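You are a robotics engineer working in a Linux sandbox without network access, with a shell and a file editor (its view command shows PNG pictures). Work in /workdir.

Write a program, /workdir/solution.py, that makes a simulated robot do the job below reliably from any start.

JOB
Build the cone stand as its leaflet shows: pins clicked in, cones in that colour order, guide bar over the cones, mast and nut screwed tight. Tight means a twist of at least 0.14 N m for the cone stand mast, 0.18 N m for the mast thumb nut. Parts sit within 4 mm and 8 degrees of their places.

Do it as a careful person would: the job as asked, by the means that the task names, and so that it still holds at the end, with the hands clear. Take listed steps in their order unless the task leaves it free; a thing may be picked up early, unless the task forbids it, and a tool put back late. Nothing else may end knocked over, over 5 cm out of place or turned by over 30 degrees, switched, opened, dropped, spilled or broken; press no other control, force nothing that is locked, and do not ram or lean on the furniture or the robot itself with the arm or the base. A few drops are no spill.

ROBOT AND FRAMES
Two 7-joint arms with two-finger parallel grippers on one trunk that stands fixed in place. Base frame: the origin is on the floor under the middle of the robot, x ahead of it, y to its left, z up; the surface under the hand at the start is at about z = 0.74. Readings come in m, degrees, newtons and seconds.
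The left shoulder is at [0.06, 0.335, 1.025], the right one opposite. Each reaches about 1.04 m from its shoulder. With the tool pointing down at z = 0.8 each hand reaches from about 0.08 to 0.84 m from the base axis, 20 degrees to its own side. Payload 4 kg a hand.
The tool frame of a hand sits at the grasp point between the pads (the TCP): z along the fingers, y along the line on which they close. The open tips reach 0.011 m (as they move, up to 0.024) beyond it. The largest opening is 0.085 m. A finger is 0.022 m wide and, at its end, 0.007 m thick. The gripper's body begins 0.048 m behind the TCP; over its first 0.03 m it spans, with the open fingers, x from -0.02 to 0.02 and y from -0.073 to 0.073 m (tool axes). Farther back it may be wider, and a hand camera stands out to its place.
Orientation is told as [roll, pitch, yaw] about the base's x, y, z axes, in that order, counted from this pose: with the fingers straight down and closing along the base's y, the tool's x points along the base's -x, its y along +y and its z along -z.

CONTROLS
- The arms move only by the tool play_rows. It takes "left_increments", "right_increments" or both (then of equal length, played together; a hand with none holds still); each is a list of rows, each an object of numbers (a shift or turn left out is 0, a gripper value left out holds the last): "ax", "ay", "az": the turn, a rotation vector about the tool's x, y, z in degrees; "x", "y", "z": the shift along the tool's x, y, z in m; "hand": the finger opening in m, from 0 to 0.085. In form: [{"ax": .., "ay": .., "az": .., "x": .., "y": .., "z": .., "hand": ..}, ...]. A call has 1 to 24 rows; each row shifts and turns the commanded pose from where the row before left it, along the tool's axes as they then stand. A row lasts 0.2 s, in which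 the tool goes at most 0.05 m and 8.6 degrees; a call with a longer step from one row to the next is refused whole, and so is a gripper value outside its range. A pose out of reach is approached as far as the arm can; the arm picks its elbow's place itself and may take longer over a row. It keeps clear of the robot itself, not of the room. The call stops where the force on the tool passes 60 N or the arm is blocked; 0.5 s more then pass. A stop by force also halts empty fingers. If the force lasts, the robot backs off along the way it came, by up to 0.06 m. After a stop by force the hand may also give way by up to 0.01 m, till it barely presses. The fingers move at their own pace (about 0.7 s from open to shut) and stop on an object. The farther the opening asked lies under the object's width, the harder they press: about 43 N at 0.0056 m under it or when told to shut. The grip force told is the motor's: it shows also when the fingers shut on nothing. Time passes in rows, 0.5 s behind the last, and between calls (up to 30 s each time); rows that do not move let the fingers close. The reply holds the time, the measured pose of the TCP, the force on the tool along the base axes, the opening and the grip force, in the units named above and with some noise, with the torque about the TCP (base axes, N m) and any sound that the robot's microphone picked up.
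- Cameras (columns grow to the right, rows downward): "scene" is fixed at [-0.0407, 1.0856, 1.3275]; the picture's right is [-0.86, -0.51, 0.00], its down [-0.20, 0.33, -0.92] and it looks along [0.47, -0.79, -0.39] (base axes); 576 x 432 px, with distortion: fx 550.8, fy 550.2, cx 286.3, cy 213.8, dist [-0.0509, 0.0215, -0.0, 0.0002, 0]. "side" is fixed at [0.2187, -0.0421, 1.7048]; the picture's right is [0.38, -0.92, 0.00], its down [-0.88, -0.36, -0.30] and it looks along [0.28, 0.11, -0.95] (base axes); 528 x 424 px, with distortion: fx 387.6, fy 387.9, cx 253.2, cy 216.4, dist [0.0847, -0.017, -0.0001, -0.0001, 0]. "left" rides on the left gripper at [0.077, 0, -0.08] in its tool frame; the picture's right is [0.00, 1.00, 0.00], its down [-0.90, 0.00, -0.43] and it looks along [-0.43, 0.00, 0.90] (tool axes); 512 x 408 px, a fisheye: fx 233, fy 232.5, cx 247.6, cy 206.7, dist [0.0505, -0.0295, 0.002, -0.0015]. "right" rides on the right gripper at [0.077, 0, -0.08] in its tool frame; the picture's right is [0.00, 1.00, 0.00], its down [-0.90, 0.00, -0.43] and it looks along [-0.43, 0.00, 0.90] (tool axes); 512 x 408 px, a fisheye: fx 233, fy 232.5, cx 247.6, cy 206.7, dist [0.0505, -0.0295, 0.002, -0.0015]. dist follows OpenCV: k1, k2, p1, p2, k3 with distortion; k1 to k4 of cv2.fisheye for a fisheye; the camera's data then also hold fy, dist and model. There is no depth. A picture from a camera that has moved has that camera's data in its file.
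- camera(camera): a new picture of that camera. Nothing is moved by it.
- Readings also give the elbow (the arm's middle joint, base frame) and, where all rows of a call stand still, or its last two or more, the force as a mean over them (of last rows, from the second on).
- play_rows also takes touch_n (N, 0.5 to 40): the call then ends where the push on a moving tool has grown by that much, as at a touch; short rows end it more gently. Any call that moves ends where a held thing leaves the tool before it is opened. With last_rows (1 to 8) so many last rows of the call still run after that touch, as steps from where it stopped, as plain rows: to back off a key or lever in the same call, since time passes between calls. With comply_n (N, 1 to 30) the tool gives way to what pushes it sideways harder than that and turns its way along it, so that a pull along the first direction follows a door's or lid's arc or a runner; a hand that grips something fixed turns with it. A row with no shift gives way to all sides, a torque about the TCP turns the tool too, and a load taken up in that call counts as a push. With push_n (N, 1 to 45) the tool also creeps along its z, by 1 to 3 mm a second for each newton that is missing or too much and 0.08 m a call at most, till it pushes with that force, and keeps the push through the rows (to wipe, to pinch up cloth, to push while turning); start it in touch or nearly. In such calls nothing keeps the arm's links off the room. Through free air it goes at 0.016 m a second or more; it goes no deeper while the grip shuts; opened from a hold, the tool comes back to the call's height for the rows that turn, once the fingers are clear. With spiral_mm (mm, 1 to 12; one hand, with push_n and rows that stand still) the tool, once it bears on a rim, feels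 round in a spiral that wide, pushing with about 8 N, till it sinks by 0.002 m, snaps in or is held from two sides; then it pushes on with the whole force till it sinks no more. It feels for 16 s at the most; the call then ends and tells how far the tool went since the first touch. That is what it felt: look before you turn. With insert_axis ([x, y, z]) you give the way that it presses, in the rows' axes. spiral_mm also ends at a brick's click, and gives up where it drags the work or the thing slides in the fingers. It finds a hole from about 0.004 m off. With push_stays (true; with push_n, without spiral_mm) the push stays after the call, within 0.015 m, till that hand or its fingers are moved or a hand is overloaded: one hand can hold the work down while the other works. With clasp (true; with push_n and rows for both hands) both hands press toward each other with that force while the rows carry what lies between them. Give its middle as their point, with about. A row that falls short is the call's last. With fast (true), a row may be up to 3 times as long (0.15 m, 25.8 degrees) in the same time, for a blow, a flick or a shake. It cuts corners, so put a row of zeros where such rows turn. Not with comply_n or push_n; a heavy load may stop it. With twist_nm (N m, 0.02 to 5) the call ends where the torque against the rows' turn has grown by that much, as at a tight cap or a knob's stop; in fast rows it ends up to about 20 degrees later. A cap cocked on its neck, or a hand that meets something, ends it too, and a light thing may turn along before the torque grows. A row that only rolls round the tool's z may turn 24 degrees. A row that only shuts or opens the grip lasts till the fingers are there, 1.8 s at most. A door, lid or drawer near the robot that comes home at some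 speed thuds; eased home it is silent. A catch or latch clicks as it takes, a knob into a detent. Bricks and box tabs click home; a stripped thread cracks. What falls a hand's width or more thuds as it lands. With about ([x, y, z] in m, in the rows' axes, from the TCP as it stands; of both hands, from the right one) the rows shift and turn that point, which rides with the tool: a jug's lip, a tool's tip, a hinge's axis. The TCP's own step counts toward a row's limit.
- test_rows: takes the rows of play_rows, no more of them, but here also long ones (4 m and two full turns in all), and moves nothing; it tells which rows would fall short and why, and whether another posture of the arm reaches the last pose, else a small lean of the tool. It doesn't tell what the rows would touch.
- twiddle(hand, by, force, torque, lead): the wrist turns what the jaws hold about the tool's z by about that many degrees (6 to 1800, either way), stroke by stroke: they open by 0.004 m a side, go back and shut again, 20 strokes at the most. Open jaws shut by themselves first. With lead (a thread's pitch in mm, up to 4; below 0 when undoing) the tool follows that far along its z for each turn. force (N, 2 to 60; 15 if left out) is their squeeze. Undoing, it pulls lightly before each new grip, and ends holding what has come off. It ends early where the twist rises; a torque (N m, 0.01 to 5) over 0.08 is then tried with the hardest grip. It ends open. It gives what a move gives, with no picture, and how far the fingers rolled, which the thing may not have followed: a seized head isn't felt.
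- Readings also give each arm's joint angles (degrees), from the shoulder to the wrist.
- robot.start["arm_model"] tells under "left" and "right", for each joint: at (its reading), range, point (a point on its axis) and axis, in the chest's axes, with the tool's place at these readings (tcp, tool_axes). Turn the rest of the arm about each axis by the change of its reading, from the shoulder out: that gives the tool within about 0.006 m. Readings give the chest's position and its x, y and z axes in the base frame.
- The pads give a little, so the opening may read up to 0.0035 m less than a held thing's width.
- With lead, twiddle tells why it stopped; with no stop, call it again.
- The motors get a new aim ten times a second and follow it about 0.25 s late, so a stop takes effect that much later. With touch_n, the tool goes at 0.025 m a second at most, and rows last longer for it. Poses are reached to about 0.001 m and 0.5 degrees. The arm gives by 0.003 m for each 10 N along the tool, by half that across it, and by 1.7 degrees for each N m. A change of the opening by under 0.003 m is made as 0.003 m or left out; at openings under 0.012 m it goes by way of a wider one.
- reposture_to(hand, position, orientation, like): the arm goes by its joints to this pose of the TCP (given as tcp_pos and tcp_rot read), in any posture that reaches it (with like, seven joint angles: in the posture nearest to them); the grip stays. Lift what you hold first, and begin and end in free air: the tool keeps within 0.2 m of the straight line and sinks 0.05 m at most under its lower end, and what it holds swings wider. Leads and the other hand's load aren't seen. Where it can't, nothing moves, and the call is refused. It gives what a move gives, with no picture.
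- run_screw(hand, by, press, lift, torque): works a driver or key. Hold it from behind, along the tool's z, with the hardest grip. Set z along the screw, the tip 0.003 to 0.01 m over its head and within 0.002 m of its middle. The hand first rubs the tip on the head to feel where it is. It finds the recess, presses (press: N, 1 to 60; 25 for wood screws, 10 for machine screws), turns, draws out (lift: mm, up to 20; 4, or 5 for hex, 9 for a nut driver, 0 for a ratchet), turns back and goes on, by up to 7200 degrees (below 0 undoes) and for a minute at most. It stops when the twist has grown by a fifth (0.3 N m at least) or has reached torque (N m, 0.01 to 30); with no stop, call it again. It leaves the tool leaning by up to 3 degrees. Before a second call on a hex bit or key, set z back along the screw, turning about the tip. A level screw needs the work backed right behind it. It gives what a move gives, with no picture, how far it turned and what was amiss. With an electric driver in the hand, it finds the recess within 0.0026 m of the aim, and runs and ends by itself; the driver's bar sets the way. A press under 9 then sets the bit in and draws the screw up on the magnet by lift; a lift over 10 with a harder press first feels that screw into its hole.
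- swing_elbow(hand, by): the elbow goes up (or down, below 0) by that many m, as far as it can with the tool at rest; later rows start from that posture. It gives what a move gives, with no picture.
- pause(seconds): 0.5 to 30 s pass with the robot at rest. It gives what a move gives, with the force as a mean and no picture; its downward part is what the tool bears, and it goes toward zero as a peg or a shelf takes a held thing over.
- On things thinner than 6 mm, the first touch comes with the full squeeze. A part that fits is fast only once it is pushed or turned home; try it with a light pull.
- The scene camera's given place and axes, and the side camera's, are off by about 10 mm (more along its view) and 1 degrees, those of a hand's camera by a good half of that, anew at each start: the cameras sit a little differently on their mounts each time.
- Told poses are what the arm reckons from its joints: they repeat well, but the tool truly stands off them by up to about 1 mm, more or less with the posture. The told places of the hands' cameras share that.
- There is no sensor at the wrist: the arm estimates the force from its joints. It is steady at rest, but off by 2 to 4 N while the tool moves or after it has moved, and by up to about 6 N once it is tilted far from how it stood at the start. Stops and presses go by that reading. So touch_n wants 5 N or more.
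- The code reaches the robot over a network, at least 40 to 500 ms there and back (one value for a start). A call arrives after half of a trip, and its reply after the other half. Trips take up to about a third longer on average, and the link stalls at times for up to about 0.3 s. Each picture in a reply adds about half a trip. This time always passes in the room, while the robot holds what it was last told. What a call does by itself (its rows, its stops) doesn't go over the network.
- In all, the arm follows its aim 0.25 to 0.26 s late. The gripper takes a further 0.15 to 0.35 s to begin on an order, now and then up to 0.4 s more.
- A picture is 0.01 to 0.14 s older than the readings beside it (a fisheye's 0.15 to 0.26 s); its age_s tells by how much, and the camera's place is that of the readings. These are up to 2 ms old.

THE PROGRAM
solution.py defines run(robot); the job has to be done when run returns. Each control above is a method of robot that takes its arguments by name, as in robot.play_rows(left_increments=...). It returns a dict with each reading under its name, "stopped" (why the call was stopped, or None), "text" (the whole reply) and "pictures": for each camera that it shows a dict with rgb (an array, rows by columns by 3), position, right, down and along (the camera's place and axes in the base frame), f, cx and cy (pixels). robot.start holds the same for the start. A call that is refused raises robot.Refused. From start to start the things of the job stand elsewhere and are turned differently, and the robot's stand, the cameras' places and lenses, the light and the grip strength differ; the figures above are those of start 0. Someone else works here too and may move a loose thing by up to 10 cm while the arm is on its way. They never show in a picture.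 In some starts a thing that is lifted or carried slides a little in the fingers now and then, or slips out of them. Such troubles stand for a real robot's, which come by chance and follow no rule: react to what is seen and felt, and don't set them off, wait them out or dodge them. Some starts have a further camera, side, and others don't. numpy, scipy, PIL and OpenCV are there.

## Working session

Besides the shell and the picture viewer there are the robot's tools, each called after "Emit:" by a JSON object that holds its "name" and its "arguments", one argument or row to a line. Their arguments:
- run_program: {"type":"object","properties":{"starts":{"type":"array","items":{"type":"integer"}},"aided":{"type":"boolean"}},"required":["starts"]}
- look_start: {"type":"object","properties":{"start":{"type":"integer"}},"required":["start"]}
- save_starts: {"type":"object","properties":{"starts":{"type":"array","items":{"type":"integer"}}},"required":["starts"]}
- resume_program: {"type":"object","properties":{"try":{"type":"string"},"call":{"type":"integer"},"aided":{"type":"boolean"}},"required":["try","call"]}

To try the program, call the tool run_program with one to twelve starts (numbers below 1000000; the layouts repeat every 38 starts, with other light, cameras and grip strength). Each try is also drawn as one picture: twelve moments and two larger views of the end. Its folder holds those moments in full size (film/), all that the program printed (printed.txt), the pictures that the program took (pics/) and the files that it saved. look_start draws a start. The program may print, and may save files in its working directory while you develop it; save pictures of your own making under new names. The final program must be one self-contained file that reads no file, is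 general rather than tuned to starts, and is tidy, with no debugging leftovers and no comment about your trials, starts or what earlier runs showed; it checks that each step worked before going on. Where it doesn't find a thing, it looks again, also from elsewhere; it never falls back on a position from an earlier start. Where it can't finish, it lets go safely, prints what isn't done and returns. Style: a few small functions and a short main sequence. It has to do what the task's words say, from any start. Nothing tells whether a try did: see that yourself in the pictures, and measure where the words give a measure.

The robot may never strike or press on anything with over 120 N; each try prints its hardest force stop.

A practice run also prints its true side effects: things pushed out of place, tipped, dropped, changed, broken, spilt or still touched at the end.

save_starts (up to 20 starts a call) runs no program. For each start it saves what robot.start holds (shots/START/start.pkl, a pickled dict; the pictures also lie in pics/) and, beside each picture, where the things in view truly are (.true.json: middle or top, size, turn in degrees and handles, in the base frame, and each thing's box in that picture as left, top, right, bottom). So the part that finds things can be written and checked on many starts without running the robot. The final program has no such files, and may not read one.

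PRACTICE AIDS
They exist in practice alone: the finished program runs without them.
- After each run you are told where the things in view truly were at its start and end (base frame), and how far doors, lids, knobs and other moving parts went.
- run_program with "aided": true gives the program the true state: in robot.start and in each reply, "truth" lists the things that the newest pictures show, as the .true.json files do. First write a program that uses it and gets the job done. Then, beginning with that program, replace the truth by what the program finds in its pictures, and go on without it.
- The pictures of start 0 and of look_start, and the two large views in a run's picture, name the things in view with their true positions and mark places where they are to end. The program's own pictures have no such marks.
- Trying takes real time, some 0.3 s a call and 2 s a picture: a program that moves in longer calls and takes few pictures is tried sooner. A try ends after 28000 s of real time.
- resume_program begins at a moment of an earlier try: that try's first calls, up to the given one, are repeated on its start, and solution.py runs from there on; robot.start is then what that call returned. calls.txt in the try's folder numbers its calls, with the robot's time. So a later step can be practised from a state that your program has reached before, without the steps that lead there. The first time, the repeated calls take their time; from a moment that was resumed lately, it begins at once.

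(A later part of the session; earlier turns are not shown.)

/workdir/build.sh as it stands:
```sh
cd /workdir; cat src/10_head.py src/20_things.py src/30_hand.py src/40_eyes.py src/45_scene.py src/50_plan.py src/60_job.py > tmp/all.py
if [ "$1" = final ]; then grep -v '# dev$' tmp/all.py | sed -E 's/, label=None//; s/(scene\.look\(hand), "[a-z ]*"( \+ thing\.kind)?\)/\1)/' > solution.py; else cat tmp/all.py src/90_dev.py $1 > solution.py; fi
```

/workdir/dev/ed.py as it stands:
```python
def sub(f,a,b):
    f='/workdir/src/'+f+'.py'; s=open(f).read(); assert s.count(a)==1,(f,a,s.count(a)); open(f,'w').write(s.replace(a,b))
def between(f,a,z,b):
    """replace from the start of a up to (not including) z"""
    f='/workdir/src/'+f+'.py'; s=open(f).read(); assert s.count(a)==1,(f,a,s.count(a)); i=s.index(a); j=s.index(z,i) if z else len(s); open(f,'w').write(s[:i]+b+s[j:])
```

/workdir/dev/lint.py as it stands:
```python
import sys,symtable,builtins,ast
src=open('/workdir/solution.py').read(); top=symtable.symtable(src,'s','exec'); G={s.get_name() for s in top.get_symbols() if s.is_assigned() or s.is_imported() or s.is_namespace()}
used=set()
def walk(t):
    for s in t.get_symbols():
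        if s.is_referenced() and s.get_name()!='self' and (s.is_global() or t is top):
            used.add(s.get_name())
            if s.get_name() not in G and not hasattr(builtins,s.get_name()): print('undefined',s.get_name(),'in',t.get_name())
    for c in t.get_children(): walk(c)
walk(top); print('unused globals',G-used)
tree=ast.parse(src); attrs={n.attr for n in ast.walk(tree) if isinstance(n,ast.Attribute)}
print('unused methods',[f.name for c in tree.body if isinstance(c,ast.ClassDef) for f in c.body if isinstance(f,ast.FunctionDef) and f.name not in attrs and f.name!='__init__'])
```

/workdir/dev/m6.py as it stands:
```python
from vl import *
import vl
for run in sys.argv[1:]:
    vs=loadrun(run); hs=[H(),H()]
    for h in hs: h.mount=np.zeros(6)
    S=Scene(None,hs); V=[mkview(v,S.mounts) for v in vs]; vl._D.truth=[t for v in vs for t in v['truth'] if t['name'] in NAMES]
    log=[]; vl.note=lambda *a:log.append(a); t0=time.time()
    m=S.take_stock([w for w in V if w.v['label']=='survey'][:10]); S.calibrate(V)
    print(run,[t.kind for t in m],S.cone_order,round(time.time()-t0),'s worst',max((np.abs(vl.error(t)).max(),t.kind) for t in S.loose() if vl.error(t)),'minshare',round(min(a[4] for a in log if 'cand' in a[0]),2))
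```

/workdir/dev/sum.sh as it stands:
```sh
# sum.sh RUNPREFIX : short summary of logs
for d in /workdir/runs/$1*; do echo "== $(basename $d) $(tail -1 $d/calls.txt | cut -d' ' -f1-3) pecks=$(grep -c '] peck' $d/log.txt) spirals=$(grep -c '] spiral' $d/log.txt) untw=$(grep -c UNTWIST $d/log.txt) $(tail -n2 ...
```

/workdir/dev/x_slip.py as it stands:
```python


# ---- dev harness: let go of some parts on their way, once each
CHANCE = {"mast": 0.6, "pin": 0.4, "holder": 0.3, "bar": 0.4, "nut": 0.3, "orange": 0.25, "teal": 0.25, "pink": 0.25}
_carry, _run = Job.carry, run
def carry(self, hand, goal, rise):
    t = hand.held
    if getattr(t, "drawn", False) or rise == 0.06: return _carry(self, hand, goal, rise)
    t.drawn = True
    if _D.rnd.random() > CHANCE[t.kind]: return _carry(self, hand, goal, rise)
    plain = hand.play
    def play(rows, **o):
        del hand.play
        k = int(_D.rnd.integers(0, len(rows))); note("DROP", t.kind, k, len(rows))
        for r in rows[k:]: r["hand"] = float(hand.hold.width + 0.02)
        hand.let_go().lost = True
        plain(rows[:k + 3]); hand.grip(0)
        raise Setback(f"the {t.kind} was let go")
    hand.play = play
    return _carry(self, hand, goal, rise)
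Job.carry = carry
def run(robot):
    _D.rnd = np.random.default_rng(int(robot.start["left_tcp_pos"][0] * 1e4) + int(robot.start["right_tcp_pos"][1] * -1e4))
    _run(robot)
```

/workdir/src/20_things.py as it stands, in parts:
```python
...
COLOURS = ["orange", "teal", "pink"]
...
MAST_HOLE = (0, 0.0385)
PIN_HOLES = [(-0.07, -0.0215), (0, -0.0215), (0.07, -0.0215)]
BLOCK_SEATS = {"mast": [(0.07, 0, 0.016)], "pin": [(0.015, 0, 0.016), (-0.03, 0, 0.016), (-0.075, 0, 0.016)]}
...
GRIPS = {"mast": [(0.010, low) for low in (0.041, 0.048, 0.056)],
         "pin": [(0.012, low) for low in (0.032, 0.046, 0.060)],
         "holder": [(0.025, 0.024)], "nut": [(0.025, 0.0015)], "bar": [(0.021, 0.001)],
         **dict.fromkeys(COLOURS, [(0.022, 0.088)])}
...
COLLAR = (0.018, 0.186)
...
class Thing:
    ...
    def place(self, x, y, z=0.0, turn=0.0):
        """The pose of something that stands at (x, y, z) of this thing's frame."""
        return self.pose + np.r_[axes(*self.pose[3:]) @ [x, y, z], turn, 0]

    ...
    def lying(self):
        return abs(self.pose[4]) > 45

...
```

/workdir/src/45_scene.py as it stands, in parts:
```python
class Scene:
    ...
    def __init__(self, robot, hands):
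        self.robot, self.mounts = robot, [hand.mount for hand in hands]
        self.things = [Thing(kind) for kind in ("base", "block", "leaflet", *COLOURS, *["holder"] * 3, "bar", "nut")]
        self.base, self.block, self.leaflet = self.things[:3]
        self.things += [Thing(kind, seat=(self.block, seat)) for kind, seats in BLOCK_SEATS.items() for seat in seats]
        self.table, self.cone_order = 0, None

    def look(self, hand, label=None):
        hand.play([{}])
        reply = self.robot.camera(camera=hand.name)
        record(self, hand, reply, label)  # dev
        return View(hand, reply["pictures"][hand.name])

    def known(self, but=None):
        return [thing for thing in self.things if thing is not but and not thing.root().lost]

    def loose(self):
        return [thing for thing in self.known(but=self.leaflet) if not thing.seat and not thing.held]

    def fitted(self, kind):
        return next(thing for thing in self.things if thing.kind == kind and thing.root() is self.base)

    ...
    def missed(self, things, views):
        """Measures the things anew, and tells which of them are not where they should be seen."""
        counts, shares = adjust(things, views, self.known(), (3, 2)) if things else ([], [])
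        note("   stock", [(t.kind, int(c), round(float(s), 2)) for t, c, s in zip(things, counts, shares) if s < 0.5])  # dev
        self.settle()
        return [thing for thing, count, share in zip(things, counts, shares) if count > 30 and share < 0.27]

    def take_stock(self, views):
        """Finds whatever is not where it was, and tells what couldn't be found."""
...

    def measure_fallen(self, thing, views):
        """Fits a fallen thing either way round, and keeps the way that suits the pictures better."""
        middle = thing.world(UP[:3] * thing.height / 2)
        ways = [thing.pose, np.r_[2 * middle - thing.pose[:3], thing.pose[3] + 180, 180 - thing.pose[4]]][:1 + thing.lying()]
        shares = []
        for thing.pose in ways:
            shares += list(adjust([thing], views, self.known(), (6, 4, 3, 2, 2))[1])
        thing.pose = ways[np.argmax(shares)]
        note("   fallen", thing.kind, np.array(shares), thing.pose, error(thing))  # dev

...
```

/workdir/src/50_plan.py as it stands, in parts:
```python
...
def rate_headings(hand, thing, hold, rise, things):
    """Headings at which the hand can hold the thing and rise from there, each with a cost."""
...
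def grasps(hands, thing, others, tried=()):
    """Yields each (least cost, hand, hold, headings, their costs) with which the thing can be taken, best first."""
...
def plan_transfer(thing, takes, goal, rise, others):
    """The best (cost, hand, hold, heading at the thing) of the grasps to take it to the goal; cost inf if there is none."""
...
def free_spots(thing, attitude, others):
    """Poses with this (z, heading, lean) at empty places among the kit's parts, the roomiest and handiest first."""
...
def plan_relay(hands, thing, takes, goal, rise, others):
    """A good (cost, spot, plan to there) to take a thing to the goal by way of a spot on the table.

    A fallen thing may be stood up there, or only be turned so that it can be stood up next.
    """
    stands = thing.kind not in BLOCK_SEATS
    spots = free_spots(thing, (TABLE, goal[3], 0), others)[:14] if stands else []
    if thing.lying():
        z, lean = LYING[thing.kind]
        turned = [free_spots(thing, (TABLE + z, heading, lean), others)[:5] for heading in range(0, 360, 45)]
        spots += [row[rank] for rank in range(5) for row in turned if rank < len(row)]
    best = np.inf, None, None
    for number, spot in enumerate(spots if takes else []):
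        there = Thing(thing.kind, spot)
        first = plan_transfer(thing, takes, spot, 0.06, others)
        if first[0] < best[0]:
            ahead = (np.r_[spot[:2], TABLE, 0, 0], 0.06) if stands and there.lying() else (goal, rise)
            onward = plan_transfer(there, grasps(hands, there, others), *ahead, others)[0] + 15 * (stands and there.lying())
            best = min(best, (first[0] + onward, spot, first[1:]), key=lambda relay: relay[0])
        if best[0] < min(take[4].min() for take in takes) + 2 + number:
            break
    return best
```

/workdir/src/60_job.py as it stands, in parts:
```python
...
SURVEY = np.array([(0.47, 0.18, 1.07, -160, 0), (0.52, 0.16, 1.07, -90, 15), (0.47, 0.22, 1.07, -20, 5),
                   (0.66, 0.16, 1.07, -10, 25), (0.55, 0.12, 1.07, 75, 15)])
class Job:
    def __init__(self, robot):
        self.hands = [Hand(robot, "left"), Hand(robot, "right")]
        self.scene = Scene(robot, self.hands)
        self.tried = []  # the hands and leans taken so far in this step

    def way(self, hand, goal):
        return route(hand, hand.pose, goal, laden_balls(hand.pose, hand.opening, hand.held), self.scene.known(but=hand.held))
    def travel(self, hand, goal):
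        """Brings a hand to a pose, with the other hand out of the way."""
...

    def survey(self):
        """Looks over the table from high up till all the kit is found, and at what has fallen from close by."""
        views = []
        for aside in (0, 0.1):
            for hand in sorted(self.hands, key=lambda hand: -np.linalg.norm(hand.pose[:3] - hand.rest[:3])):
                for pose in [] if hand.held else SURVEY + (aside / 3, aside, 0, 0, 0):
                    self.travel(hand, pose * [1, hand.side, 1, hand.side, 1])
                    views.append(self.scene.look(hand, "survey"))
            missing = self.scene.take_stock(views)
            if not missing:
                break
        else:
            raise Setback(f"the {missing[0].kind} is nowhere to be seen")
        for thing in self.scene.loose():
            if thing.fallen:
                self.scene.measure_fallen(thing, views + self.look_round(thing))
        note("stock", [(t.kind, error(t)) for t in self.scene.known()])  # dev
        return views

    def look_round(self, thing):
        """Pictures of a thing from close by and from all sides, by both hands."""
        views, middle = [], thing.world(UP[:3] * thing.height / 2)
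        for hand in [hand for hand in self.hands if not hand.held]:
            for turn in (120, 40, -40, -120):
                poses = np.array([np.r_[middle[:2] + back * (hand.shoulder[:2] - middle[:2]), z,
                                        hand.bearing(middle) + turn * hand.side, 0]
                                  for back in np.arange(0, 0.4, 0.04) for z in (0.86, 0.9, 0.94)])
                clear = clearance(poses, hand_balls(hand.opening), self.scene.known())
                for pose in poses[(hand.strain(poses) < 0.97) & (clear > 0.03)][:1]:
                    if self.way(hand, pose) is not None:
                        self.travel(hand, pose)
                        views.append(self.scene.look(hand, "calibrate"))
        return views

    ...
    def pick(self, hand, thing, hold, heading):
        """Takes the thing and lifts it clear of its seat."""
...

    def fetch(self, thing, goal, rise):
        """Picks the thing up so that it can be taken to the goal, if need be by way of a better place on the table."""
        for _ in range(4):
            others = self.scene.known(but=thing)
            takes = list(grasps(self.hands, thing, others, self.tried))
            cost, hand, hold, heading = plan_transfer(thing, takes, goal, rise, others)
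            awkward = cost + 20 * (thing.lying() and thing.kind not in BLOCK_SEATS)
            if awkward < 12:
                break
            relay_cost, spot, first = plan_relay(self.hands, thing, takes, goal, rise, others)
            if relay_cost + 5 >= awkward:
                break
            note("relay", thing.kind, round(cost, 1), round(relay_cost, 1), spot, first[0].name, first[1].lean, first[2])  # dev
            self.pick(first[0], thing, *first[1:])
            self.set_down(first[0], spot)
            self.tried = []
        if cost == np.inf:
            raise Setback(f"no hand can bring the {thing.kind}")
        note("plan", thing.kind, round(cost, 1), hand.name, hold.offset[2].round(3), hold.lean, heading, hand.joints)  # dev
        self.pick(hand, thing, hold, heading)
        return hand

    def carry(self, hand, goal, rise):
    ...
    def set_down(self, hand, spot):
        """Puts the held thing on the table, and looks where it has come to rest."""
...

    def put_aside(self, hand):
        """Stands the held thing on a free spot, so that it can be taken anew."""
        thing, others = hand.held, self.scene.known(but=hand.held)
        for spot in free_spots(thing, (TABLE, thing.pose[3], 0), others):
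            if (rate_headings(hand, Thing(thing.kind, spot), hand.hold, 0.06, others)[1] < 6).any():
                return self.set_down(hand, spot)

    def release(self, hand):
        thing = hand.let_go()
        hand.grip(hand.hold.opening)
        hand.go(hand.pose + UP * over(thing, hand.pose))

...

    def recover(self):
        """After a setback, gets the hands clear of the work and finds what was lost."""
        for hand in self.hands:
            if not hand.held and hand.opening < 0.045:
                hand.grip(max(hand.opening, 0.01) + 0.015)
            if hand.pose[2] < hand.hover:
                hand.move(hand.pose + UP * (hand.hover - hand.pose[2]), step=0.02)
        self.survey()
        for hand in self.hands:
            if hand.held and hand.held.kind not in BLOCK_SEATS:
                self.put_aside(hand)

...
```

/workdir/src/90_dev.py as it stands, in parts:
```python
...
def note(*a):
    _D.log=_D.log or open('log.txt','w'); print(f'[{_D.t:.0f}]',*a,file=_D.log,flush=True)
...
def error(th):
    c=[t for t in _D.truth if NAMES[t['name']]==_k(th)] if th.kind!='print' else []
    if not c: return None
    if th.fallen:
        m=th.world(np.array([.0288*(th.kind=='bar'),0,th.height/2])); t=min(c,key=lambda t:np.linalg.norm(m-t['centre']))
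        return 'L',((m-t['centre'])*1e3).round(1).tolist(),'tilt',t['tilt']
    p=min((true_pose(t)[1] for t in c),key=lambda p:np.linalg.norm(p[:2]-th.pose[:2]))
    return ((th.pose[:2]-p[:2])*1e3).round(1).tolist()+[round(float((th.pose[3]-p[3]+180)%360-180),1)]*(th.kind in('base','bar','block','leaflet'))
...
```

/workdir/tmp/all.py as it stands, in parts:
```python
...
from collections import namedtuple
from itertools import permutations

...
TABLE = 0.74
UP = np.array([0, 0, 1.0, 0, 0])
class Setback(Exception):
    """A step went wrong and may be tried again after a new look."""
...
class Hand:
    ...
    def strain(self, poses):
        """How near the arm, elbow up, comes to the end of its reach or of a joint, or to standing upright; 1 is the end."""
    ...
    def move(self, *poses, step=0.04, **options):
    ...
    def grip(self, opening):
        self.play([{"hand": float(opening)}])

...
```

```bash
cd /workdir; cat > /tmp/e5.py <<'EOF'
from ed import *
between('60_job','    def survey','    def look_round','''    def survey(self):
        """Looks over the table from high up till all the kit is found, and at what has fallen from close by."""
        views = []
        for _ in range(2):
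            for hand in sorted(self.hands, key=lambda hand: -np.linalg.norm(hand.pose[:3] - hand.rest[:3])):
                for pose in [] if hand.held else (SURVEY + self.aside) * [1, hand.side, 1, hand.side, 1]:
                    if hand.strain(pose) < 1:
                        self.travel(hand, pose)
                        views.append(self.scene.look(hand, "survey"))
            missing = self.scene.take_stock(views)
            if not missing:
                break
            self.aside = self.random.uniform((-0.03, -0.05, -0.08, -20, 0), (0.08, 0.15, 0, 20, 0))
        else:
            raise Setback(f"the {missing[0].kind} is nowhere to be seen")
        self.aside = 0
        for thing in self.scene.loose():
            if thing.fallen:
                self.scene.measure_fallen(thing, self.look_round(thing), views)
        note("stock", [(t.kind, error(t)) for t in self.scene.known()])  # dev
        return views

''')
sub('60_job','''        self.tried = []  # the hands and leans taken so far in this step
''','''        self.tried = []  # the hands and leans taken so far in this step
        self.random, self.aside = np.random.default_rng(0), 0  # to look from elsewhere for what wasn't found
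''')
sub('45_scene','''    def measure_fallen(self, thing, views):
        """Fits a fallen thing either way round, and keeps the way that suits the pictures better."""
''','''    def measure_fallen(self, thing, close, far):
        """Fits a fallen thing either way round, and keeps the way that suits the pictures better."""
        views = close if len(close) > 3 else close + far
''')
between('60_job','    def fetch','    def carry','''    def fetch(self, thing, goal, rise):
        """Picks the thing up so that it can be taken to the goal, if need be by way of a better place on the table."""
        for _ in range(4):
            others = self.scene.known(but=thing)
            takes = list(grasps(self.hands, thing, others, self.tried))
            cost, hand, hold, heading = plan_transfer(thing, takes, goal, rise, others)
            awkward = cost + 20 * (thing.lying() and thing.kind not in BLOCK_SEATS)
            relay_cost, spot, first = plan_relay(self.hands, thing, takes if awkward > 12 else [], goal, rise, others)
            if relay_cost + 5 < awkward:
                note("relay", thing.kind, round(cost, 1), round(relay_cost, 1), spot, first[0].name, first[1].offset, first[1].lean, first[2])  # dev
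                self.pick(first[0], thing, *first[1:])
                self.set_down(first[0], spot)
                self.tried = []
            elif cost < np.inf:
                note("plan", thing.kind, round(cost, 1), hand.name, hold.offset[2].round(3), hold.lean, heading, hand.joints)  # dev
                self.pick(hand, thing, hold, heading)
                return hand
            else:
                break
        raise Setback(f"no hand can bring the {thing.kind}")

''')
sub('50_plan','''    stands = thing.kind not in BLOCK_SEATS
    spots =''','''    best, stands = (np.inf, None, None), thing.kind not in BLOCK_SEATS
    if not takes:
        return best
    spots =''')
sub('50_plan','''    best = np.inf, None, None
    for number, spot in enumerate(spots if takes else []):''','''    for number, spot in enumerate(spots):''')
between('60_job','    def put_aside','    def release','''    def put_aside(self, hand):
        """Stands the held thing on a free spot, or a mast or pin back in the block."""
        thing, others = hand.held, self.scene.known(but=hand.held)
        seats = [self.scene.block.place(*seat) for seat in BLOCK_SEATS.get(thing.kind, ())]
        for spot in seats or free_spots(thing, (TABLE, thing.pose[3], 0), others):
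            if (rate_headings(hand, Thing(thing.kind, spot), hand.hold, 0.06, others)[1] < 9).any():
                return self.set_down(hand, spot)

''')
between('60_job','    def recover',None,'''    def inspect(self):
        """Looks whether the cones and the bar still sit in their places."""
        missing = self.scene.missed([self.scene.fitted(kind) for kind in (*COLOURS, "bar")], self.survey())
        if missing:
            raise Setback(f"the {missing[0].kind} isn't in its place")

    def back_off(self, hand):
        if not hand.held and hand.opening < 0.06:
            hand.grip(max(hand.opening, 0.01) + 0.012)
        if hand.pose[2] < hand.hover:
            hand.move(hand.pose + UP * (hand.hover - hand.pose[2]), step=0.02)

    def recover(self, failures):
        """After a setback, gets the hands clear, finds what was lost, and puts a held part down for a new grip."""
        for hand in self.hands:
            self.back_off(hand)
        for thing in self.scene.loose():
            thing.lost = thing.fallen
        self.survey()
        for hand in self.hands:
            if hand.held and (hand.held.kind not in BLOCK_SEATS or failures > 2):
                self.put_aside(hand)

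    def attempt(self, step, *args):
        self.tried = []
        for failures in range(7):
            try:
                if failures:
                    self.recover(failures)
                return step(*args)
            except Setback as setback:
                note("SETBACK", setback, [hand.joints for hand in self.hands])  # dev
                reason = str(setback)
        raise Setback(reason)

    def withdraw(self):
        """Puts down whatever is held and takes the hands away from the work."""
        for action in (self.back_off, lambda hand: hand.held and self.put_aside(hand), self.park):
            for hand in self.hands:
                with suppress(Setback):
                    action(hand)


def steps(job):
    yield "finding the kit", job.prepare
    yield "setting the mast in", job.fit, "mast", MAST_HOLE, 0.011, 0.005
    yield "screwing the mast tight", job.screw, "mast", COLLAR, 1450, 0.00125, True
    for number, hole in enumerate(PIN_HOLES, 1):
        yield f"pin {number}", job.fit, "pin", hole, 0.0125, 0.0035
    for number, hole in enumerate(PIN_HOLES, 1):
        yield f"holder {number}", job.fit, "holder", hole, 0.016, 0.070
    for colour, hole in zip(job.scene.cone_order, PIN_HOLES):
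        yield f"the {colour} cone", job.fit, colour, hole, 0.021, 0.065
    yield "the guide bar", job.fit, "bar", MAST_HOLE, 0.206, 0.026
    yield "setting the nut on", job.fit, "nut", MAST_HOLE, 0.224, 0.008
    yield "running the nut down", job.screw, "nut", GRIPS["nut"][0], 2040, 0.001, False
    yield "turning the bar over the cones", job.square_bar
    yield "screwing the nut tight", job.screw, "nut", GRIPS["nut"][0], 2190, 0.001, True
    yield "the last look", job.inspect


def run(robot):
    job = Job(robot)
    remaining = steps(job)
    for name, *step in remaining:
        try:
            job.attempt(*step)
        except Setback as setback:
            print(f"Stopped because {setback}. Not done:", ", ".join([name, *(later[0] for later in remaining)]))
    job.withdraw()
''')
sub('10_head','from itertools','from contextlib import suppress\nfrom itertools')
sub('45_scene','self.table, self.cone_order = 0, None','self.table, self.cone_order = 0, COLOURS')
EOF
./py /tmp/e5.py; sed -i 's/if getattr(t, "drawn", False) or rise == 0.06/if getattr(t, "drawn", False) or rise == 0.06/' dev/x_slip.py; sh build.sh dev/x_slip.py; ./py lint.py; cd dev; sed -i 's/S.measure_fallen(th,V+(\(.*\) if n else \[\]))/S.measure_fallen(th,(\1 if n else []),V)/' m2.py; ../py m6.py 037_start88; ../py m2.py 037_start87:22
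```

```text
unused globals set()
unused methods []
037_start88 [] ('orange', 'teal', 'pink') 15 s worst ((1.0), 'bar') minshare 0.76
== 037_start87 missing [] 21 s
   mast F0.13/0.54* ('L', [-1.7, -0.1, 1.7], 'tilt', 91) 91 -> [0.53 0.32] [-1.4, 0.0, 2.4] [273.  90.]
```

Emit:
{"name": "run_program", "arguments": {
  "starts": [89,90,91,92,93,94],
  "aided": true
}}

```text
start 89: the program ran to its end; ended at 1144 s after 813 calls; force stops 0; side effects: none; picture: runs/038_start89/film.png
truly, at the start (base frame, m): cone stand base middle [0.664, 0.244, 0.748], turned -71.0 degrees; cone holder middle [0.419, 0.162, 0.762], turned 26.0 degrees; hemming thread cone middle [0.312, 0.047, 0.789], turned 99.0 degrees; cone holder middle [0.447, 0.046, 0.762], turned 90.0 degrees; hemming thread cone middle [0.619, -0.133, 0.789], turned 61.0 degrees; cone holder middle [0.665, 0.0, 0.762], turned -115.0 degrees; hemming thread cone middle [0.531, -0.045, 0.789], turned -83.0 degrees; thread guide bar middle [0.433, 0.321, 0.746], turned -104.0 degrees; cone stand mast middle [0.697, 0.082, 0.869], turned -87.0 degrees; spool pin middle [0.552, 0.076, 0.796], turned -87.0 degrees; spool pin middle [0.597, 0.078, 0.796], turned -87.0 degrees; spool pin middle [0.642, 0.08, 0.796], turned -87.0 degrees; mast thumb nut middle [0.527, -0.169, 0.747], turned -127.0 degrees; pin block middle [0.627, 0.079, 0.753], turned -87.0 degrees; quilt block frame middle [0.595, 0.485, 0.749], turned -90.0 degrees
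truly, at the end (base frame, m): cone stand base middle [0.664, 0.245, 0.748], turned -71.0 degrees; cone holder middle [0.621, 0.303, 0.778], turned 26.0 degrees; hemming thread cone middle [0.621, 0.304, 0.81], turned 98.0 degrees; cone holder middle [0.643, 0.238, 0.778], turned 130.0 degrees; hemming thread cone middle [0.643, 0.237, 0.81], turned 62.0 degrees; cone holder middle [0.666, 0.171, 0.778], turned -115.0 degrees; hemming thread cone middle [0.667, 0.172, 0.81], turned -82.0 degrees; thread guide bar middle [0.673, 0.248, 0.952], turned -71.0 degrees; cone stand mast middle [0.7, 0.257, 0.859], turned -54.0 degrees; spool pin middle [0.62, 0.303, 0.786], turned -58.0 degrees; spool pin middle [0.643, 0.237, 0.786], turned -26.0 degrees; spool pin middle [0.666, 0.171, 0.786], turned -113.0 degrees; mast thumb nut middle [0.7, 0.257, 0.966], turned -141.0 degrees; square patch middle [0.495, 0.635, 0.753], turned -90.0 degrees; quilt block frame middle [0.595, 0.485, 0.749], turned -90.0 degrees; strip patch middle [0.525, 0.7, 0.753], turned -90.0 degrees

start 90: the program ran to its end; ended at 3105 s after 1630 calls; force stops 0; side effects: none; picture: runs/038_start90/film.png
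truly, at the start (base frame, m): cone stand base middle [0.727, 0.24, 0.748], turned -97.0 degrees; cone holder middle [0.478, -0.098, 0.762], turned -35.0 degrees; hemming thread cone middle [0.599, 0.314, 0.789], turned -151.0 degrees; cone holder middle [0.538, -0.191, 0.762], turned 67.0 degrees; hemming thread cone middle [0.629, -0.069, 0.789], turned 105.0 degrees; cone holder middle [0.721, -0.113, 0.762], turned 145.0 degrees; hemming thread cone middle [0.462, 0.074, 0.789], turned -51.0 degrees; thread guide bar middle [0.464, 0.297, 0.746], turned -66.0 degrees; cone stand mast middle [0.723, 0.022, 0.869], turned -91.0 degrees; spool pin middle [0.578, 0.025, 0.796], turned -91.0 degrees; spool pin middle [0.623, 0.024, 0.796], turned -91.0 degrees; spool pin middle [0.668, 0.023, 0.796], turned -91.0 degrees; mast thumb nut middle [0.722, 0.083, 0.747], turned 125.0 degrees; pin block middle [0.653, 0.024, 0.753], turned -91.0 degrees; quilt block frame middle [0.645, 0.485, 0.749], turned -90.0 degrees
truly, at the end (base frame, m): cone stand base middle [0.728, 0.241, 0.748], turned -97.0 degrees; cone holder middle [0.714, 0.313, 0.778], turned -36.0 degrees; hemming thread cone middle [0.715, 0.313, 0.81], turned -151.0 degrees; cone holder middle [0.706, 0.244, 0.778], turned 77.0 degrees; hemming thread cone middle [0.706, 0.243, 0.81], turned 109.0 degrees; cone holder middle [0.697, 0.173, 0.778], turned 126.0 degrees; hemming thread cone middle [0.696, 0.174, 0.81], turned -50.0 degrees; thread guide bar middle [0.74, 0.251, 0.95], turned -122.0 degrees; cone stand mast middle [0.765, 0.236, 0.859], turned -61.0 degrees; spool pin middle [0.714, 0.313, 0.786], turned -93.0 degrees; spool pin middle [0.697, 0.174, 0.786], turned -113.0 degrees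; spool pin middle [0.705, 0.243, 0.786], turned -61.0 degrees; mast thumb nut middle [0.765, 0.236, 0.967], turned 16.0 degrees; square patch middle [0.545, 0.635, 0.753], turned -90.0 degrees; quilt block frame middle [0.645, 0.485, 0.749], turned -90.0 degrees; strip patch middle [0.575, 0.7, 0.753], turned -90.0 degrees
Stopped because the nut doesn't get tight. Not done: screwing the nut tight, the last look

start 91: the program ran to its end; ended at 2028 s after 934 calls; force stops 0; side effects: none; picture: runs/038_start91/film.png
truly, at the start (base frame, m): cone stand base middle [0.713, 0.127, 0.748], turned 126.0 degrees; cone holder middle [0.473, -0.075, 0.762], turned 79.0 degrees; hemming thread cone middle [0.59, -0.051, 0.789], turned 157.0 degrees; cone holder middle [0.477, 0.011, 0.762], turned 168.0 degrees; hemming thread cone middle [0.768, -0.207, 0.789], turned 3.0 degrees; cone holder middle [0.829, -0.279, 0.762], turned 93.0 degrees; hemming thread cone middle [0.535, -0.17, 0.789], turned -88.0 degrees; thread guide bar middle [0.499, 0.194, 0.746], turned -91.0 degrees; cone stand mast middle [0.814, -0.095, 0.869], turned -93.0 degrees; spool pin middle [0.669, -0.088, 0.796], turned -93.0 degrees; spool pin middle [0.714, -0.09, 0.796], turned -93.0 degrees; spool pin middle [0.759, -0.092, 0.796], turned -93.0 degrees; mast thumb nut middle [0.702, -0.235, 0.747], turned -130.0 degrees; pin block middle [0.744, -0.092, 0.753], turned -93.0 degrees
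truly, at the end (base frame, m): cone stand base middle [0.714, 0.127, 0.748], turned 126.0 degrees; cone holder middle [0.473, -0.075, 0.762], turned 79.0 degrees; hemming thread cone middle [0.59, -0.051, 0.789], turned 157.0 degrees; cone holder middle [0.477, 0.011, 0.762], turned 168.0 degrees; hemming thread cone middle [0.768, -0.207, 0.789], turned 3.0 degrees; cone holder middle [0.829, -0.279, 0.762], turned 93.0 degrees; hemming thread cone middle [0.535, -0.17, 0.789], turned -88.0 degrees; thread guide bar middle [0.499, 0.194, 0.746], turned -91.0 degrees; cone stand mast middle [0.683, 0.105, 0.859], turned -77.0 degrees; spool pin middle [0.773, 0.084, 0.786], turned -133.0 degrees; spool pin middle [0.797, -0.095, 0.772], turned -93.0 degrees; spool pin middle [0.723, 0.107, 0.762], turned 133.0 degrees; mast thumb nut middle [0.702, -0.235, 0.747], turned -130.0 degrees; square patch middle [0.595, 0.535, 0.753], turned -90.0 degrees; strip patch middle [0.625, 0.6, 0.753], turned -90.0 degrees; strip patch middle [0.64, 0.665, 0.753], turned -90.0 degrees
Stopped because no hand can bring the pin. Not done: pin 2, pin 3, holder 1, holder 2, holder 3, the orange cone, the teal cone, the pink cone, the guide bar, setting the nut on, running the nut down, turning the bar over the cones, screwing the nut tight, the last look

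start 92: the program ran to its end; ended at 1824 s after 1059 calls; force stops 0; side effects: none; picture: runs/038_start92/film.png
truly, at the start (base frame, m): cone stand base middle [0.59, 0.125, 0.748], turned -92.0 degrees; cone holder middle [0.486, -0.221, 0.762], turned -32.0 degrees; hemming thread cone middle [0.498, -0.334, 0.789], turned 128.0 degrees; cone holder middle [0.807, -0.281, 0.762], turned 98.0 degrees; hemming thread cone middle [0.608, -0.17, 0.789], turned -63.0 degrees; cone holder middle [0.708, -0.102, 0.762], turned 15.0 degrees; hemming thread cone middle [0.317, -0.017, 0.789], turned 95.0 degrees; thread guide bar middle [0.411, 0.165, 0.746], turned 112.0 degrees; cone stand mast middle [0.673, -0.022, 0.869], turned -88.0 degrees; spool pin middle [0.528, -0.026, 0.796], turned -88.0 degrees; spool pin middle [0.573, -0.025, 0.796], turned -88.0 degrees; spool pin middle [0.618, -0.024, 0.796], turned -88.0 degrees; mast thumb nut middle [0.522, -0.093, 0.747], turned -96.0 degrees; quilt block frame middle [0.595, 0.385, 0.749], turned -90.0 degrees; pin block middle [0.603, -0.024, 0.753], turned -88.0 degrees; square patch middle [0.495, 0.535, 0.753], turned -90.0 degrees
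truly, at the end (base frame, m): cone stand base middle [0.59, 0.125, 0.748], turned -92.0 degrees; cone holder middle [0.57, 0.195, 0.778], turned -44.0 degrees; hemming thread cone middle [0.57, 0.195, 0.81], turned 118.0 degrees; cone holder middle [0.568, 0.125, 0.778], turned 117.0 degrees; hemming thread cone middle [0.569, 0.125, 0.81], turned -65.0 degrees; cone holder middle [0.566, 0.055, 0.778], turned -103.0 degrees; hemming thread cone middle [0.566, 0.054, 0.81], turned 109.0 degrees; thread guide bar middle [0.6, 0.125, 0.952], turned -93.0 degrees; cone stand mast middle [0.628, 0.124, 0.859], turned -78.0 degrees; spool pin middle [0.57, 0.195, 0.786], turned -90.0 degrees; spool pin middle [0.568, 0.126, 0.786], turned -47.0 degrees; spool pin middle [0.566, 0.056, 0.786], turned -89.0 degrees; mast thumb nut middle [0.628, 0.124, 0.966], turned -152.0 degrees; square patch middle [0.495, 0.535, 0.753], turned -90.0 degrees; strip patch middle [0.525, 0.6, 0.753], turned -90.0 degrees; strip patch middle [0.54, 0.665, 0.753], turned -90.0 degrees

start 93: the program ran to its end; ended at 1277 s after 710 calls; force stops 0; side effects: none; picture: runs/038_start93/film.png
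truly, at the start (base frame, m): cone stand base middle [0.715, 0.208, 0.748], turned -97.0 degrees; cone holder middle [0.458, 0.044, 0.762], turned -96.0 degrees; hemming thread cone middle [0.723, -0.124, 0.789], turned 104.0 degrees; cone holder middle [0.613, -0.052, 0.762], turned -154.0 degrees; hemming thread cone middle [0.618, -0.145, 0.789], turned 156.0 degrees; cone holder middle [0.724, -0.039, 0.762], turned -76.0 degrees; hemming thread cone middle [0.444, 0.148, 0.789], turned -18.0 degrees; thread guide bar middle [0.538, 0.286, 0.746], turned -19.0 degrees; cone stand mast middle [0.727, 0.039, 0.869], turned -88.0 degrees; spool pin middle [0.582, 0.035, 0.796], turned -88.0 degrees; spool pin middle [0.627, 0.036, 0.796], turned -88.0 degrees; spool pin middle [0.672, 0.038, 0.796], turned -88.0 degrees; mast thumb nut middle [0.549, 0.146, 0.747], turned -59.0 degrees; quilt block frame middle [0.645, 0.485, 0.749], turned -90.0 degrees; pin block middle [0.657, 0.037, 0.753], turned -88.0 degrees; square patch middle [0.545, 0.635, 0.753], turned -90.0 degrees
truly, at the end (base frame, m): cone stand base middle [0.715, 0.208, 0.748], turned -97.0 degrees; cone holder middle [0.458, 0.044, 0.762], turned -96.0 degrees; hemming thread cone middle [0.723, -0.124, 0.789], turned 104.0 degrees; cone holder middle [0.613, -0.052, 0.762], turned -154.0 degrees; hemming thread cone middle [0.618, -0.145, 0.789], turned 156.0 degrees; cone holder middle [0.724, -0.039, 0.762], turned -76.0 degrees; hemming thread cone middle [0.444, 0.148, 0.789], turned -18.0 degrees; thread guide bar middle [0.538, 0.286, 0.746], turned -19.0 degrees; cone stand mast middle [0.752, 0.204, 0.859], turned -60.0 degrees; spool pin middle [0.615, 0.273, 0.746], turned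 172.0 degrees; spool pin middle [0.704, 0.055, 0.772], turned -115.0 degrees; spool pin middle [0.705, 0.028, 0.772], turned -116.0 degrees; mast thumb nut middle [0.549, 0.146, 0.747], turned -59.0 degrees; square patch middle [0.545, 0.635, 0.753], turned -90.0 degrees; quilt block frame middle [0.645, 0.485, 0.749], turned -90.0 degrees; strip patch middle [0.575, 0.7, 0.753], turned -90.0 degrees
Stopped because the fingers missed the pin. Not done: pin 1, pin 2, pin 3, holder 1, holder 2, holder 3, the orange cone, the teal cone, the pink cone, the guide bar, setting the nut on, running the nut down, turning the bar over the cones, screwing the nut tight, the last look

start 94: the program ran to its end; ended at 2615 s after 1422 calls; force stops 0; side effects: none; picture: runs/038_start94/film.png
truly, at the start (base frame, m): cone stand base middle [0.677, 0.133, 0.748], turned -101.0 degrees; cone holder middle [0.497, 0.035, 0.762], turned 74.0 degrees; hemming thread cone middle [0.622, -0.175, 0.789], turned 175.0 degrees; cone holder middle [0.704, -0.12, 0.762], turned 31.0 degrees; hemming thread cone middle [0.714, -0.247, 0.789], turned -51.0 degrees; cone holder middle [0.402, 0.031, 0.762], turned 134.0 degrees; hemming thread cone middle [0.44, -0.181, 0.789], turned 70.0 degrees; thread guide bar middle [0.449, 0.178, 0.746], turned -106.0 degrees; cone stand mast middle [0.722, -0.043, 0.869], turned -91.0 degrees; spool pin middle [0.577, -0.04, 0.796], turned -91.0 degrees; spool pin middle [0.622, -0.041, 0.796], turned -91.0 degrees; spool pin middle [0.667, -0.042, 0.796], turned -91.0 degrees; mast thumb nut middle [0.522, -0.106, 0.747], turned -44.0 degrees; pin block middle [0.652, -0.041, 0.753], turned -91.0 degrees; quilt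 block frame middle [0.595, 0.385, 0.749], turned -90.0 degrees
truly, at the end (base frame, m): cone stand base middle [0.677, 0.133, 0.748], turned -101.0 degrees; cone holder middle [0.655, 0.137, 0.778], turned 41.0 degrees; hemming thread cone middle [0.67, 0.205, 0.81], turned 174.0 degrees; cone holder middle [0.668, 0.205, 0.778], turned 31.0 degrees; hemming thread cone middle [0.655, 0.136, 0.81], turned -52.0 degrees; cone holder middle [0.643, 0.068, 0.778], turned -30.0 degrees; hemming thread cone middle [0.643, 0.067, 0.81], turned 70.0 degrees; thread guide bar middle [0.592, 0.157, 0.755], turned -100.0 degrees; cone stand mast middle [0.714, 0.126, 0.859], turned -119.0 degrees; spool pin middle [0.655, 0.137, 0.786], turned -145.0 degrees; spool pin middle [0.643, 0.068, 0.786], turned 114.0 degrees; spool pin middle [0.668, 0.205, 0.786], turned -70.0 degrees; mast thumb nut middle [0.522, -0.106, 0.747], turned -44.0 degrees; square patch middle [0.495, 0.535, 0.753], turned -90.0 degrees; strip patch middle [0.525, 0.6, 0.753], turned -90.0 degrees; strip patch middle [0.54, 0.665, 0.753], turned -90.0 degrees
Stopped because no hand can bring the bar. Not done: the guide bar, setting the nut on, running the nut down, turning the bar over the cones, screwing the nut tight, the last look
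```

```bash
cd /workdir; sh dev/sum.sh 038 40
```

```text
== 038_start89 813 1144.2 s pecks=9 spirals=0 untw=3 
[346] SETBACK the pin was let go
[459]    fallen pin [0.652 0.822] [  0.667   0.17    0.764 275.009  91.085] ('L', [-0.4, -0.3, 1.2], 'tilt', 90)
[459] relay pin inf 10.5 [ 0.46  -0.04   0.746 45.    90.   ] left [0.009 0.    0.045] -105 -84.99
[494] set down 1.1
[608]    fallen pin [0.78  0.622] [ 0.46  -0.04   0.747 45.077 91.699] ('L', [-0.1, 0.1, -0.4], 'tilt', 90)
== 038_start90 1630 3104.6 s pecks=8 spirals=2 untw=22 Stopped because the nut doesn't get tight. Not done: screwing the nut tight, the last look
[506] SETBACK the pin was let go
[648]    fallen pin [0.366 0.5  ] [  0.706   0.244   0.768 258.961  73.436] ('L', [1.9, 8.0, 1.9], 'tilt', 58)
[739] opening 0.0
[739] SETBACK the fingers missed the pin
[888]    fallen pin [0.626 0.77 ] [  0.695   0.24    0.764 271.313  90.483] ('L', [0.1, 0.3, 1.4], 'tilt', 90)
[888] relay pin inf 10.9 [ 0.52  -0.02   0.746  0.    90.   ] left [0.009 0.    0.045] -105 -88.68
[926] set down 1.6
[1101]    fallen pin [0.759 0.649] [ 0.521 -0.015  0.747  0.296 90.878] ('L', [0.8, 0.7, 0.4], 'tilt', 90)
[1405] relay bar inf 4.5 [  0.54   -0.06    0.74  172.698   0.   ] left [0.    0.    0.012] 0 24.39
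[1430] set down -0.2
[1558] SETBACK the nut was let go
[1695]    fallen nut [0.696 0.69 ] [  0.598   0.141   0.753 202.85   90.23 ] ('L', [-2.5, -1.2, 0.6], 'tilt', 90)
[1695] relay nut inf 18.5 [ 0.52  -0.04   0.752 45.    90.   ] left [0.    0.    0.009] -90 -157.15
[1737] set down 0.1
[1882]    fallen nut [0.597 0.584] [ 0.52  -0.04   0.753 46.694 90.092] ('L', [3.1, 2.3, 1.2], 'tilt', 90)
[1882] relay nut 3.2 3.1 [  0.54   -0.08    0.74  172.755   0.   ] left [-0.005  0.     0.014] 45 -133.30
[1918] set down -0.6
[2478] SETBACK the nut doesn't get tight
[2579] SETBACK the nut doesn't get tight
[2682] SETBACK the nut doesn't get tight
[2786] SETBACK the nut doesn't get tight
[2892] SETBACK the nut doesn't get tight
[2992] SETBACK the nut doesn't get tight
[3098] SETBACK the nut doesn't get tight
== 038_start91 934 2027.6 s pecks=0 spirals=2 untw=8 Stopped because no hand can bring the pin. Not done: pin 2, pin 3, holder 1, holder 2, holder 3, the orange cone, the teal cone, the pink cone, the guide bar, setting the nut on, running the nut down,
[475] SETBACK the pin was let go
[610]    fallen pin [0.826 0.633] [  0.715   0.181   0.772 213.862 109.69 ] ('L', [-0.4, -0.0, 0.5], 'tilt', 109)
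[643] SETBACK the pin was let go
[815]    fallen pin [0.837 0.63 ] [  0.715   0.181   0.772 213.909 109.884] ('L', [-0.4, -0.1, 0.4], 'tilt', 109)
[872]    fallen pin [0.875 0.664] [ 0.753  0.135  0.762 42.82  88.742] ('L', [0.7, 1.1, 1.1], 'tilt', 90)
[872] relay pin inf 7.3 [  0.56    0.04    0.746 270.     90.   ] left [-0.011  0.     0.061] 120 33.90
[916] set down 0.1
[1060]    fallen pin [0.756 0.631] [  0.561   0.041   0.746 270.015  91.251] ('L', [0.8, 1.0, -0.7], 'tilt', 90)
[1116]    fallen pin [0.839 0.65 ] [ 0.753  0.135  0.762 42.758 88.722] ('L', [0.7, 1.1, 1.2], 'tilt', 90)
[1159] SETBACK the pin doesn't click in
[1286]    fallen pin [0.853 0.633] [ 0.753  0.135  0.762 43.007 88.494] ('L', [0.8, 1.0, 1.1], 'tilt', 90)
[1302] set down -7.2
[1425]    fallen pin [0.848 0.652] [ 0.753  0.135  0.762 42.765 88.807] ('L', [0.7, 1.0, 1.2], 'tilt', 90)
[1446] opening 0.0
[1446] SETBACK the fingers missed the pin
[1597]    fallen pin [0.64  0.825] [  0.757  -0.092   0.773 537.208  90.883] ('L', [-0.4, 1.2, 0.5], 'tilt', 90)
[1617] opening 0.0
[1617] SETBACK the fingers missed the pin
[1778]    fallen pin [0.83  0.653] [  0.757  -0.092   0.773 177.232  90.862] ('L', [-0.4, 1.2, 0.5], 'tilt', 90)
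[1832]    fallen pin [0.854 0.654] [ 0.753  0.135  0.762 42.807 88.701] ('L', [0.6, 1.0, 1.2], 'tilt', 90)
[1832] SETBACK no hand can bring the pin
[1960]    fallen pin [0.854 0.672] [  0.757  -0.092   0.773 177.217  90.765] ('L', [-0.4, 1.3, 0.5], 'tilt', 90)
[2016]    fallen pin [0.848 0.661] [ 0.753  0.135  0.762 42.791 89.075] ('L', [0.6, 0.9, 1.1], 'tilt', 90)
[2016] SETBACK no hand can bring the pin
== 038_start92 1059 1823.7 s pecks=10 spirals=3 untw=7 
[514] SETBACK the holder was let go
[645]    fallen holder [0.758] [ 0.548  0.1    0.757 -1.545 -0.973] ('L', [0.7, 0.5, 1.5], 'tilt', 0)
[713] SETBACK the holder was let go
[842]    fallen holder [0.64  0.219] [  0.618   0.001   0.765 277.274  80.892] ('L', [0.4, -0.7, 0.0], 'tilt', 81)
[881] relay holder inf 26.2 [  0.42    0.02    0.766  90.    110.5  ] right [0.004 0.    0.04 ] -120 -82.72
[927] set down 0.3
[1040]    fallen holder [0.82  0.205] [  0.421   0.021   0.766  89.64  110.058] ('L', [0.7, 0.9, 0.7], 'tilt', 110)
[1040] relay holder 4.8 2.9 [  0.42    0.02    0.74  178.431   0.   ] right [-0.004  0.     0.03 ] 65 -90.35
[1075] set down -0.3
[1273] SETBACK the pink has been moved
[1360] SETBACK the pink was let go
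== 038_start93 710 1277.2 s pecks=0 spirals=0 untw=9 Stopped because the fingers missed the pin. Not done: pin 1, pin 2, pin 3, holder 1, holder 2, holder 3, the orange cone, the teal cone, the pink cone, the guide bar, setting the nut on, running the n
[352] SETBACK the pin was let go
[465]    fallen pin [0.794 0.657] [  0.643   0.23    0.764 218.841  92.09 ] ('L', [0.6, 0.5, 0.1], 'tilt', 90)
[496] SETBACK the pin doesn't click in
[591]    fallen pin [0.639 0.691] [  0.61    0.234   0.752 261.54   96.537] ('L', [0.5, -0.3, 1.4], 'tilt', 90)
[603] SETBACK the pin doesn't meet its seat
[654]    fallen pin [0.681 0.634] [  0.61    0.234   0.753 261.432  96.837] ('L', [0.3, -0.6, 1.9], 'tilt', 90)
[669] set down 14.1
[787]    fallen pin [0.752 0.663] [  0.61    0.234   0.749 262.032  94.07 ] ('L', [0.4, -0.2, 0.4], 'tilt', 90)
[802] opening 0.0
[802] SETBACK the fingers missed the pin
[939]    fallen pin [0.667 0.74 ] [  0.61    0.234   0.75  262.228  94.503] ('L', [0.5, -0.1, 0.6], 'tilt', 90)
[955] SETBACK the fingers met something at the pin
[1101]    fallen pin [0.662 0.722] [  0.61    0.234   0.75  261.961  94.397] ('L', [0.4, -0.1, 0.6], 'tilt', 90)
[1119] opening 0.0
[1119] SETBACK the fingers missed the pin
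[1245]    fallen pin [0.788 0.619] [  0.669   0.073   0.773 153.812  91.725] ('L', [0.7, 0.2, 0.2], 'tilt', 90)
[1263] opening 0.0
[1263] SETBACK the fingers missed the pin
== 038_start94 1422 2614.6 s pecks=6 spirals=1 untw=20 Stopped because no hand can bring the bar. Not done: the guide bar, setting the nut on, running the nut down, turning the bar over the cones, screwing the nut tight, the last look
[397] SETBACK the pin was let go
[535]    fallen pin [0.732 0.613] [  0.552   0.045   0.747 287.534  90.51 ] ('L', [-0.4, -1.0, 0.4], 'tilt', 90)
[564] SETBACK the pin was let go
[706]    fallen pin [0.718 0.624] [  0.552   0.045   0.747 287.427  91.075] ('L', [-0.5, -0.8, -0.2], 'tilt', 90)
[762]    fallen pin [0.558 0.71 ] [  0.612   0.199   0.762 189.433  90.709] ('L', [0.3, 0.1, -0.1], 'tilt', 90)
[876] relay pin inf 12.4 [ 0.46  -0.06   0.746  0.    90.   ] left [-0.006  0.     0.029] 90 9.43
[884] SETBACK the pin has been moved
[1020]    fallen pin [0.598 0.756] [  0.608   0.219   0.762 192.17   91.318] ('L', [-0.6, -0.6, -0.7], 'tilt', 90)
[1020] relay pin inf 13.1 [ 0.46  -0.06   0.746  0.    90.   ] right [0.011 0.    0.033] -120 192.17
[1053] set down -0.3
[1178]    fallen pin [0.787 0.645] [ 0.459 -0.06   0.746 -0.091 90.518] ('L', [0.6, -0.2, 0.0], 'tilt', 90)
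[1256] SETBACK the holder was let go
[1404]    fallen holder [0.52  0.159] [  0.598   0.273   0.771  57.111 118.131] ('L', [-0.1, -0.2, 1.9], 'tilt', 110)
[1430] SETBACK the holder was let go
[1582]    fallen holder [0.67  0.176] [  0.511   0.167   0.765 271.549 109.156] ('L', [-0.5, -0.2, 0.0], 'tilt', 110)
[1633]    fallen holder [0.432 0.156] [  0.596   0.27    0.776  56.536 129.12 ] ('L', [-0.9, -1.4, 3.7], 'tilt', 110)
[1680] relay holder inf 9.0 [  0.5     0.04    0.74  169.462   0.   ] left [-0.004  0.     0.03 ] 65 91.54
[1714] set down -0.3
[1837]    fallen holder [0.543 0.174] [  0.599   0.274   0.769  56.098 114.658] ('L', [0.2, 0.1, 1.3], 'tilt', 110)
[1882] relay holder 4.7 2.7 [  0.5     0.04    0.74  169.357   0.   ] left [-0.004  0.     0.03 ] 65 -123.90
[1910] set down 1.7
[2176] SETBACK the bar was let go
[2243] SETBACK no hand can bring the bar
[2336] SETBACK no hand can bring the bar
[2404] SETBACK no hand can bring the bar
[2472] SETBACK no hand can bring the bar
[2541] SETBACK no hand can bring the bar
[2609] SETBACK no hand can bring the bar
```

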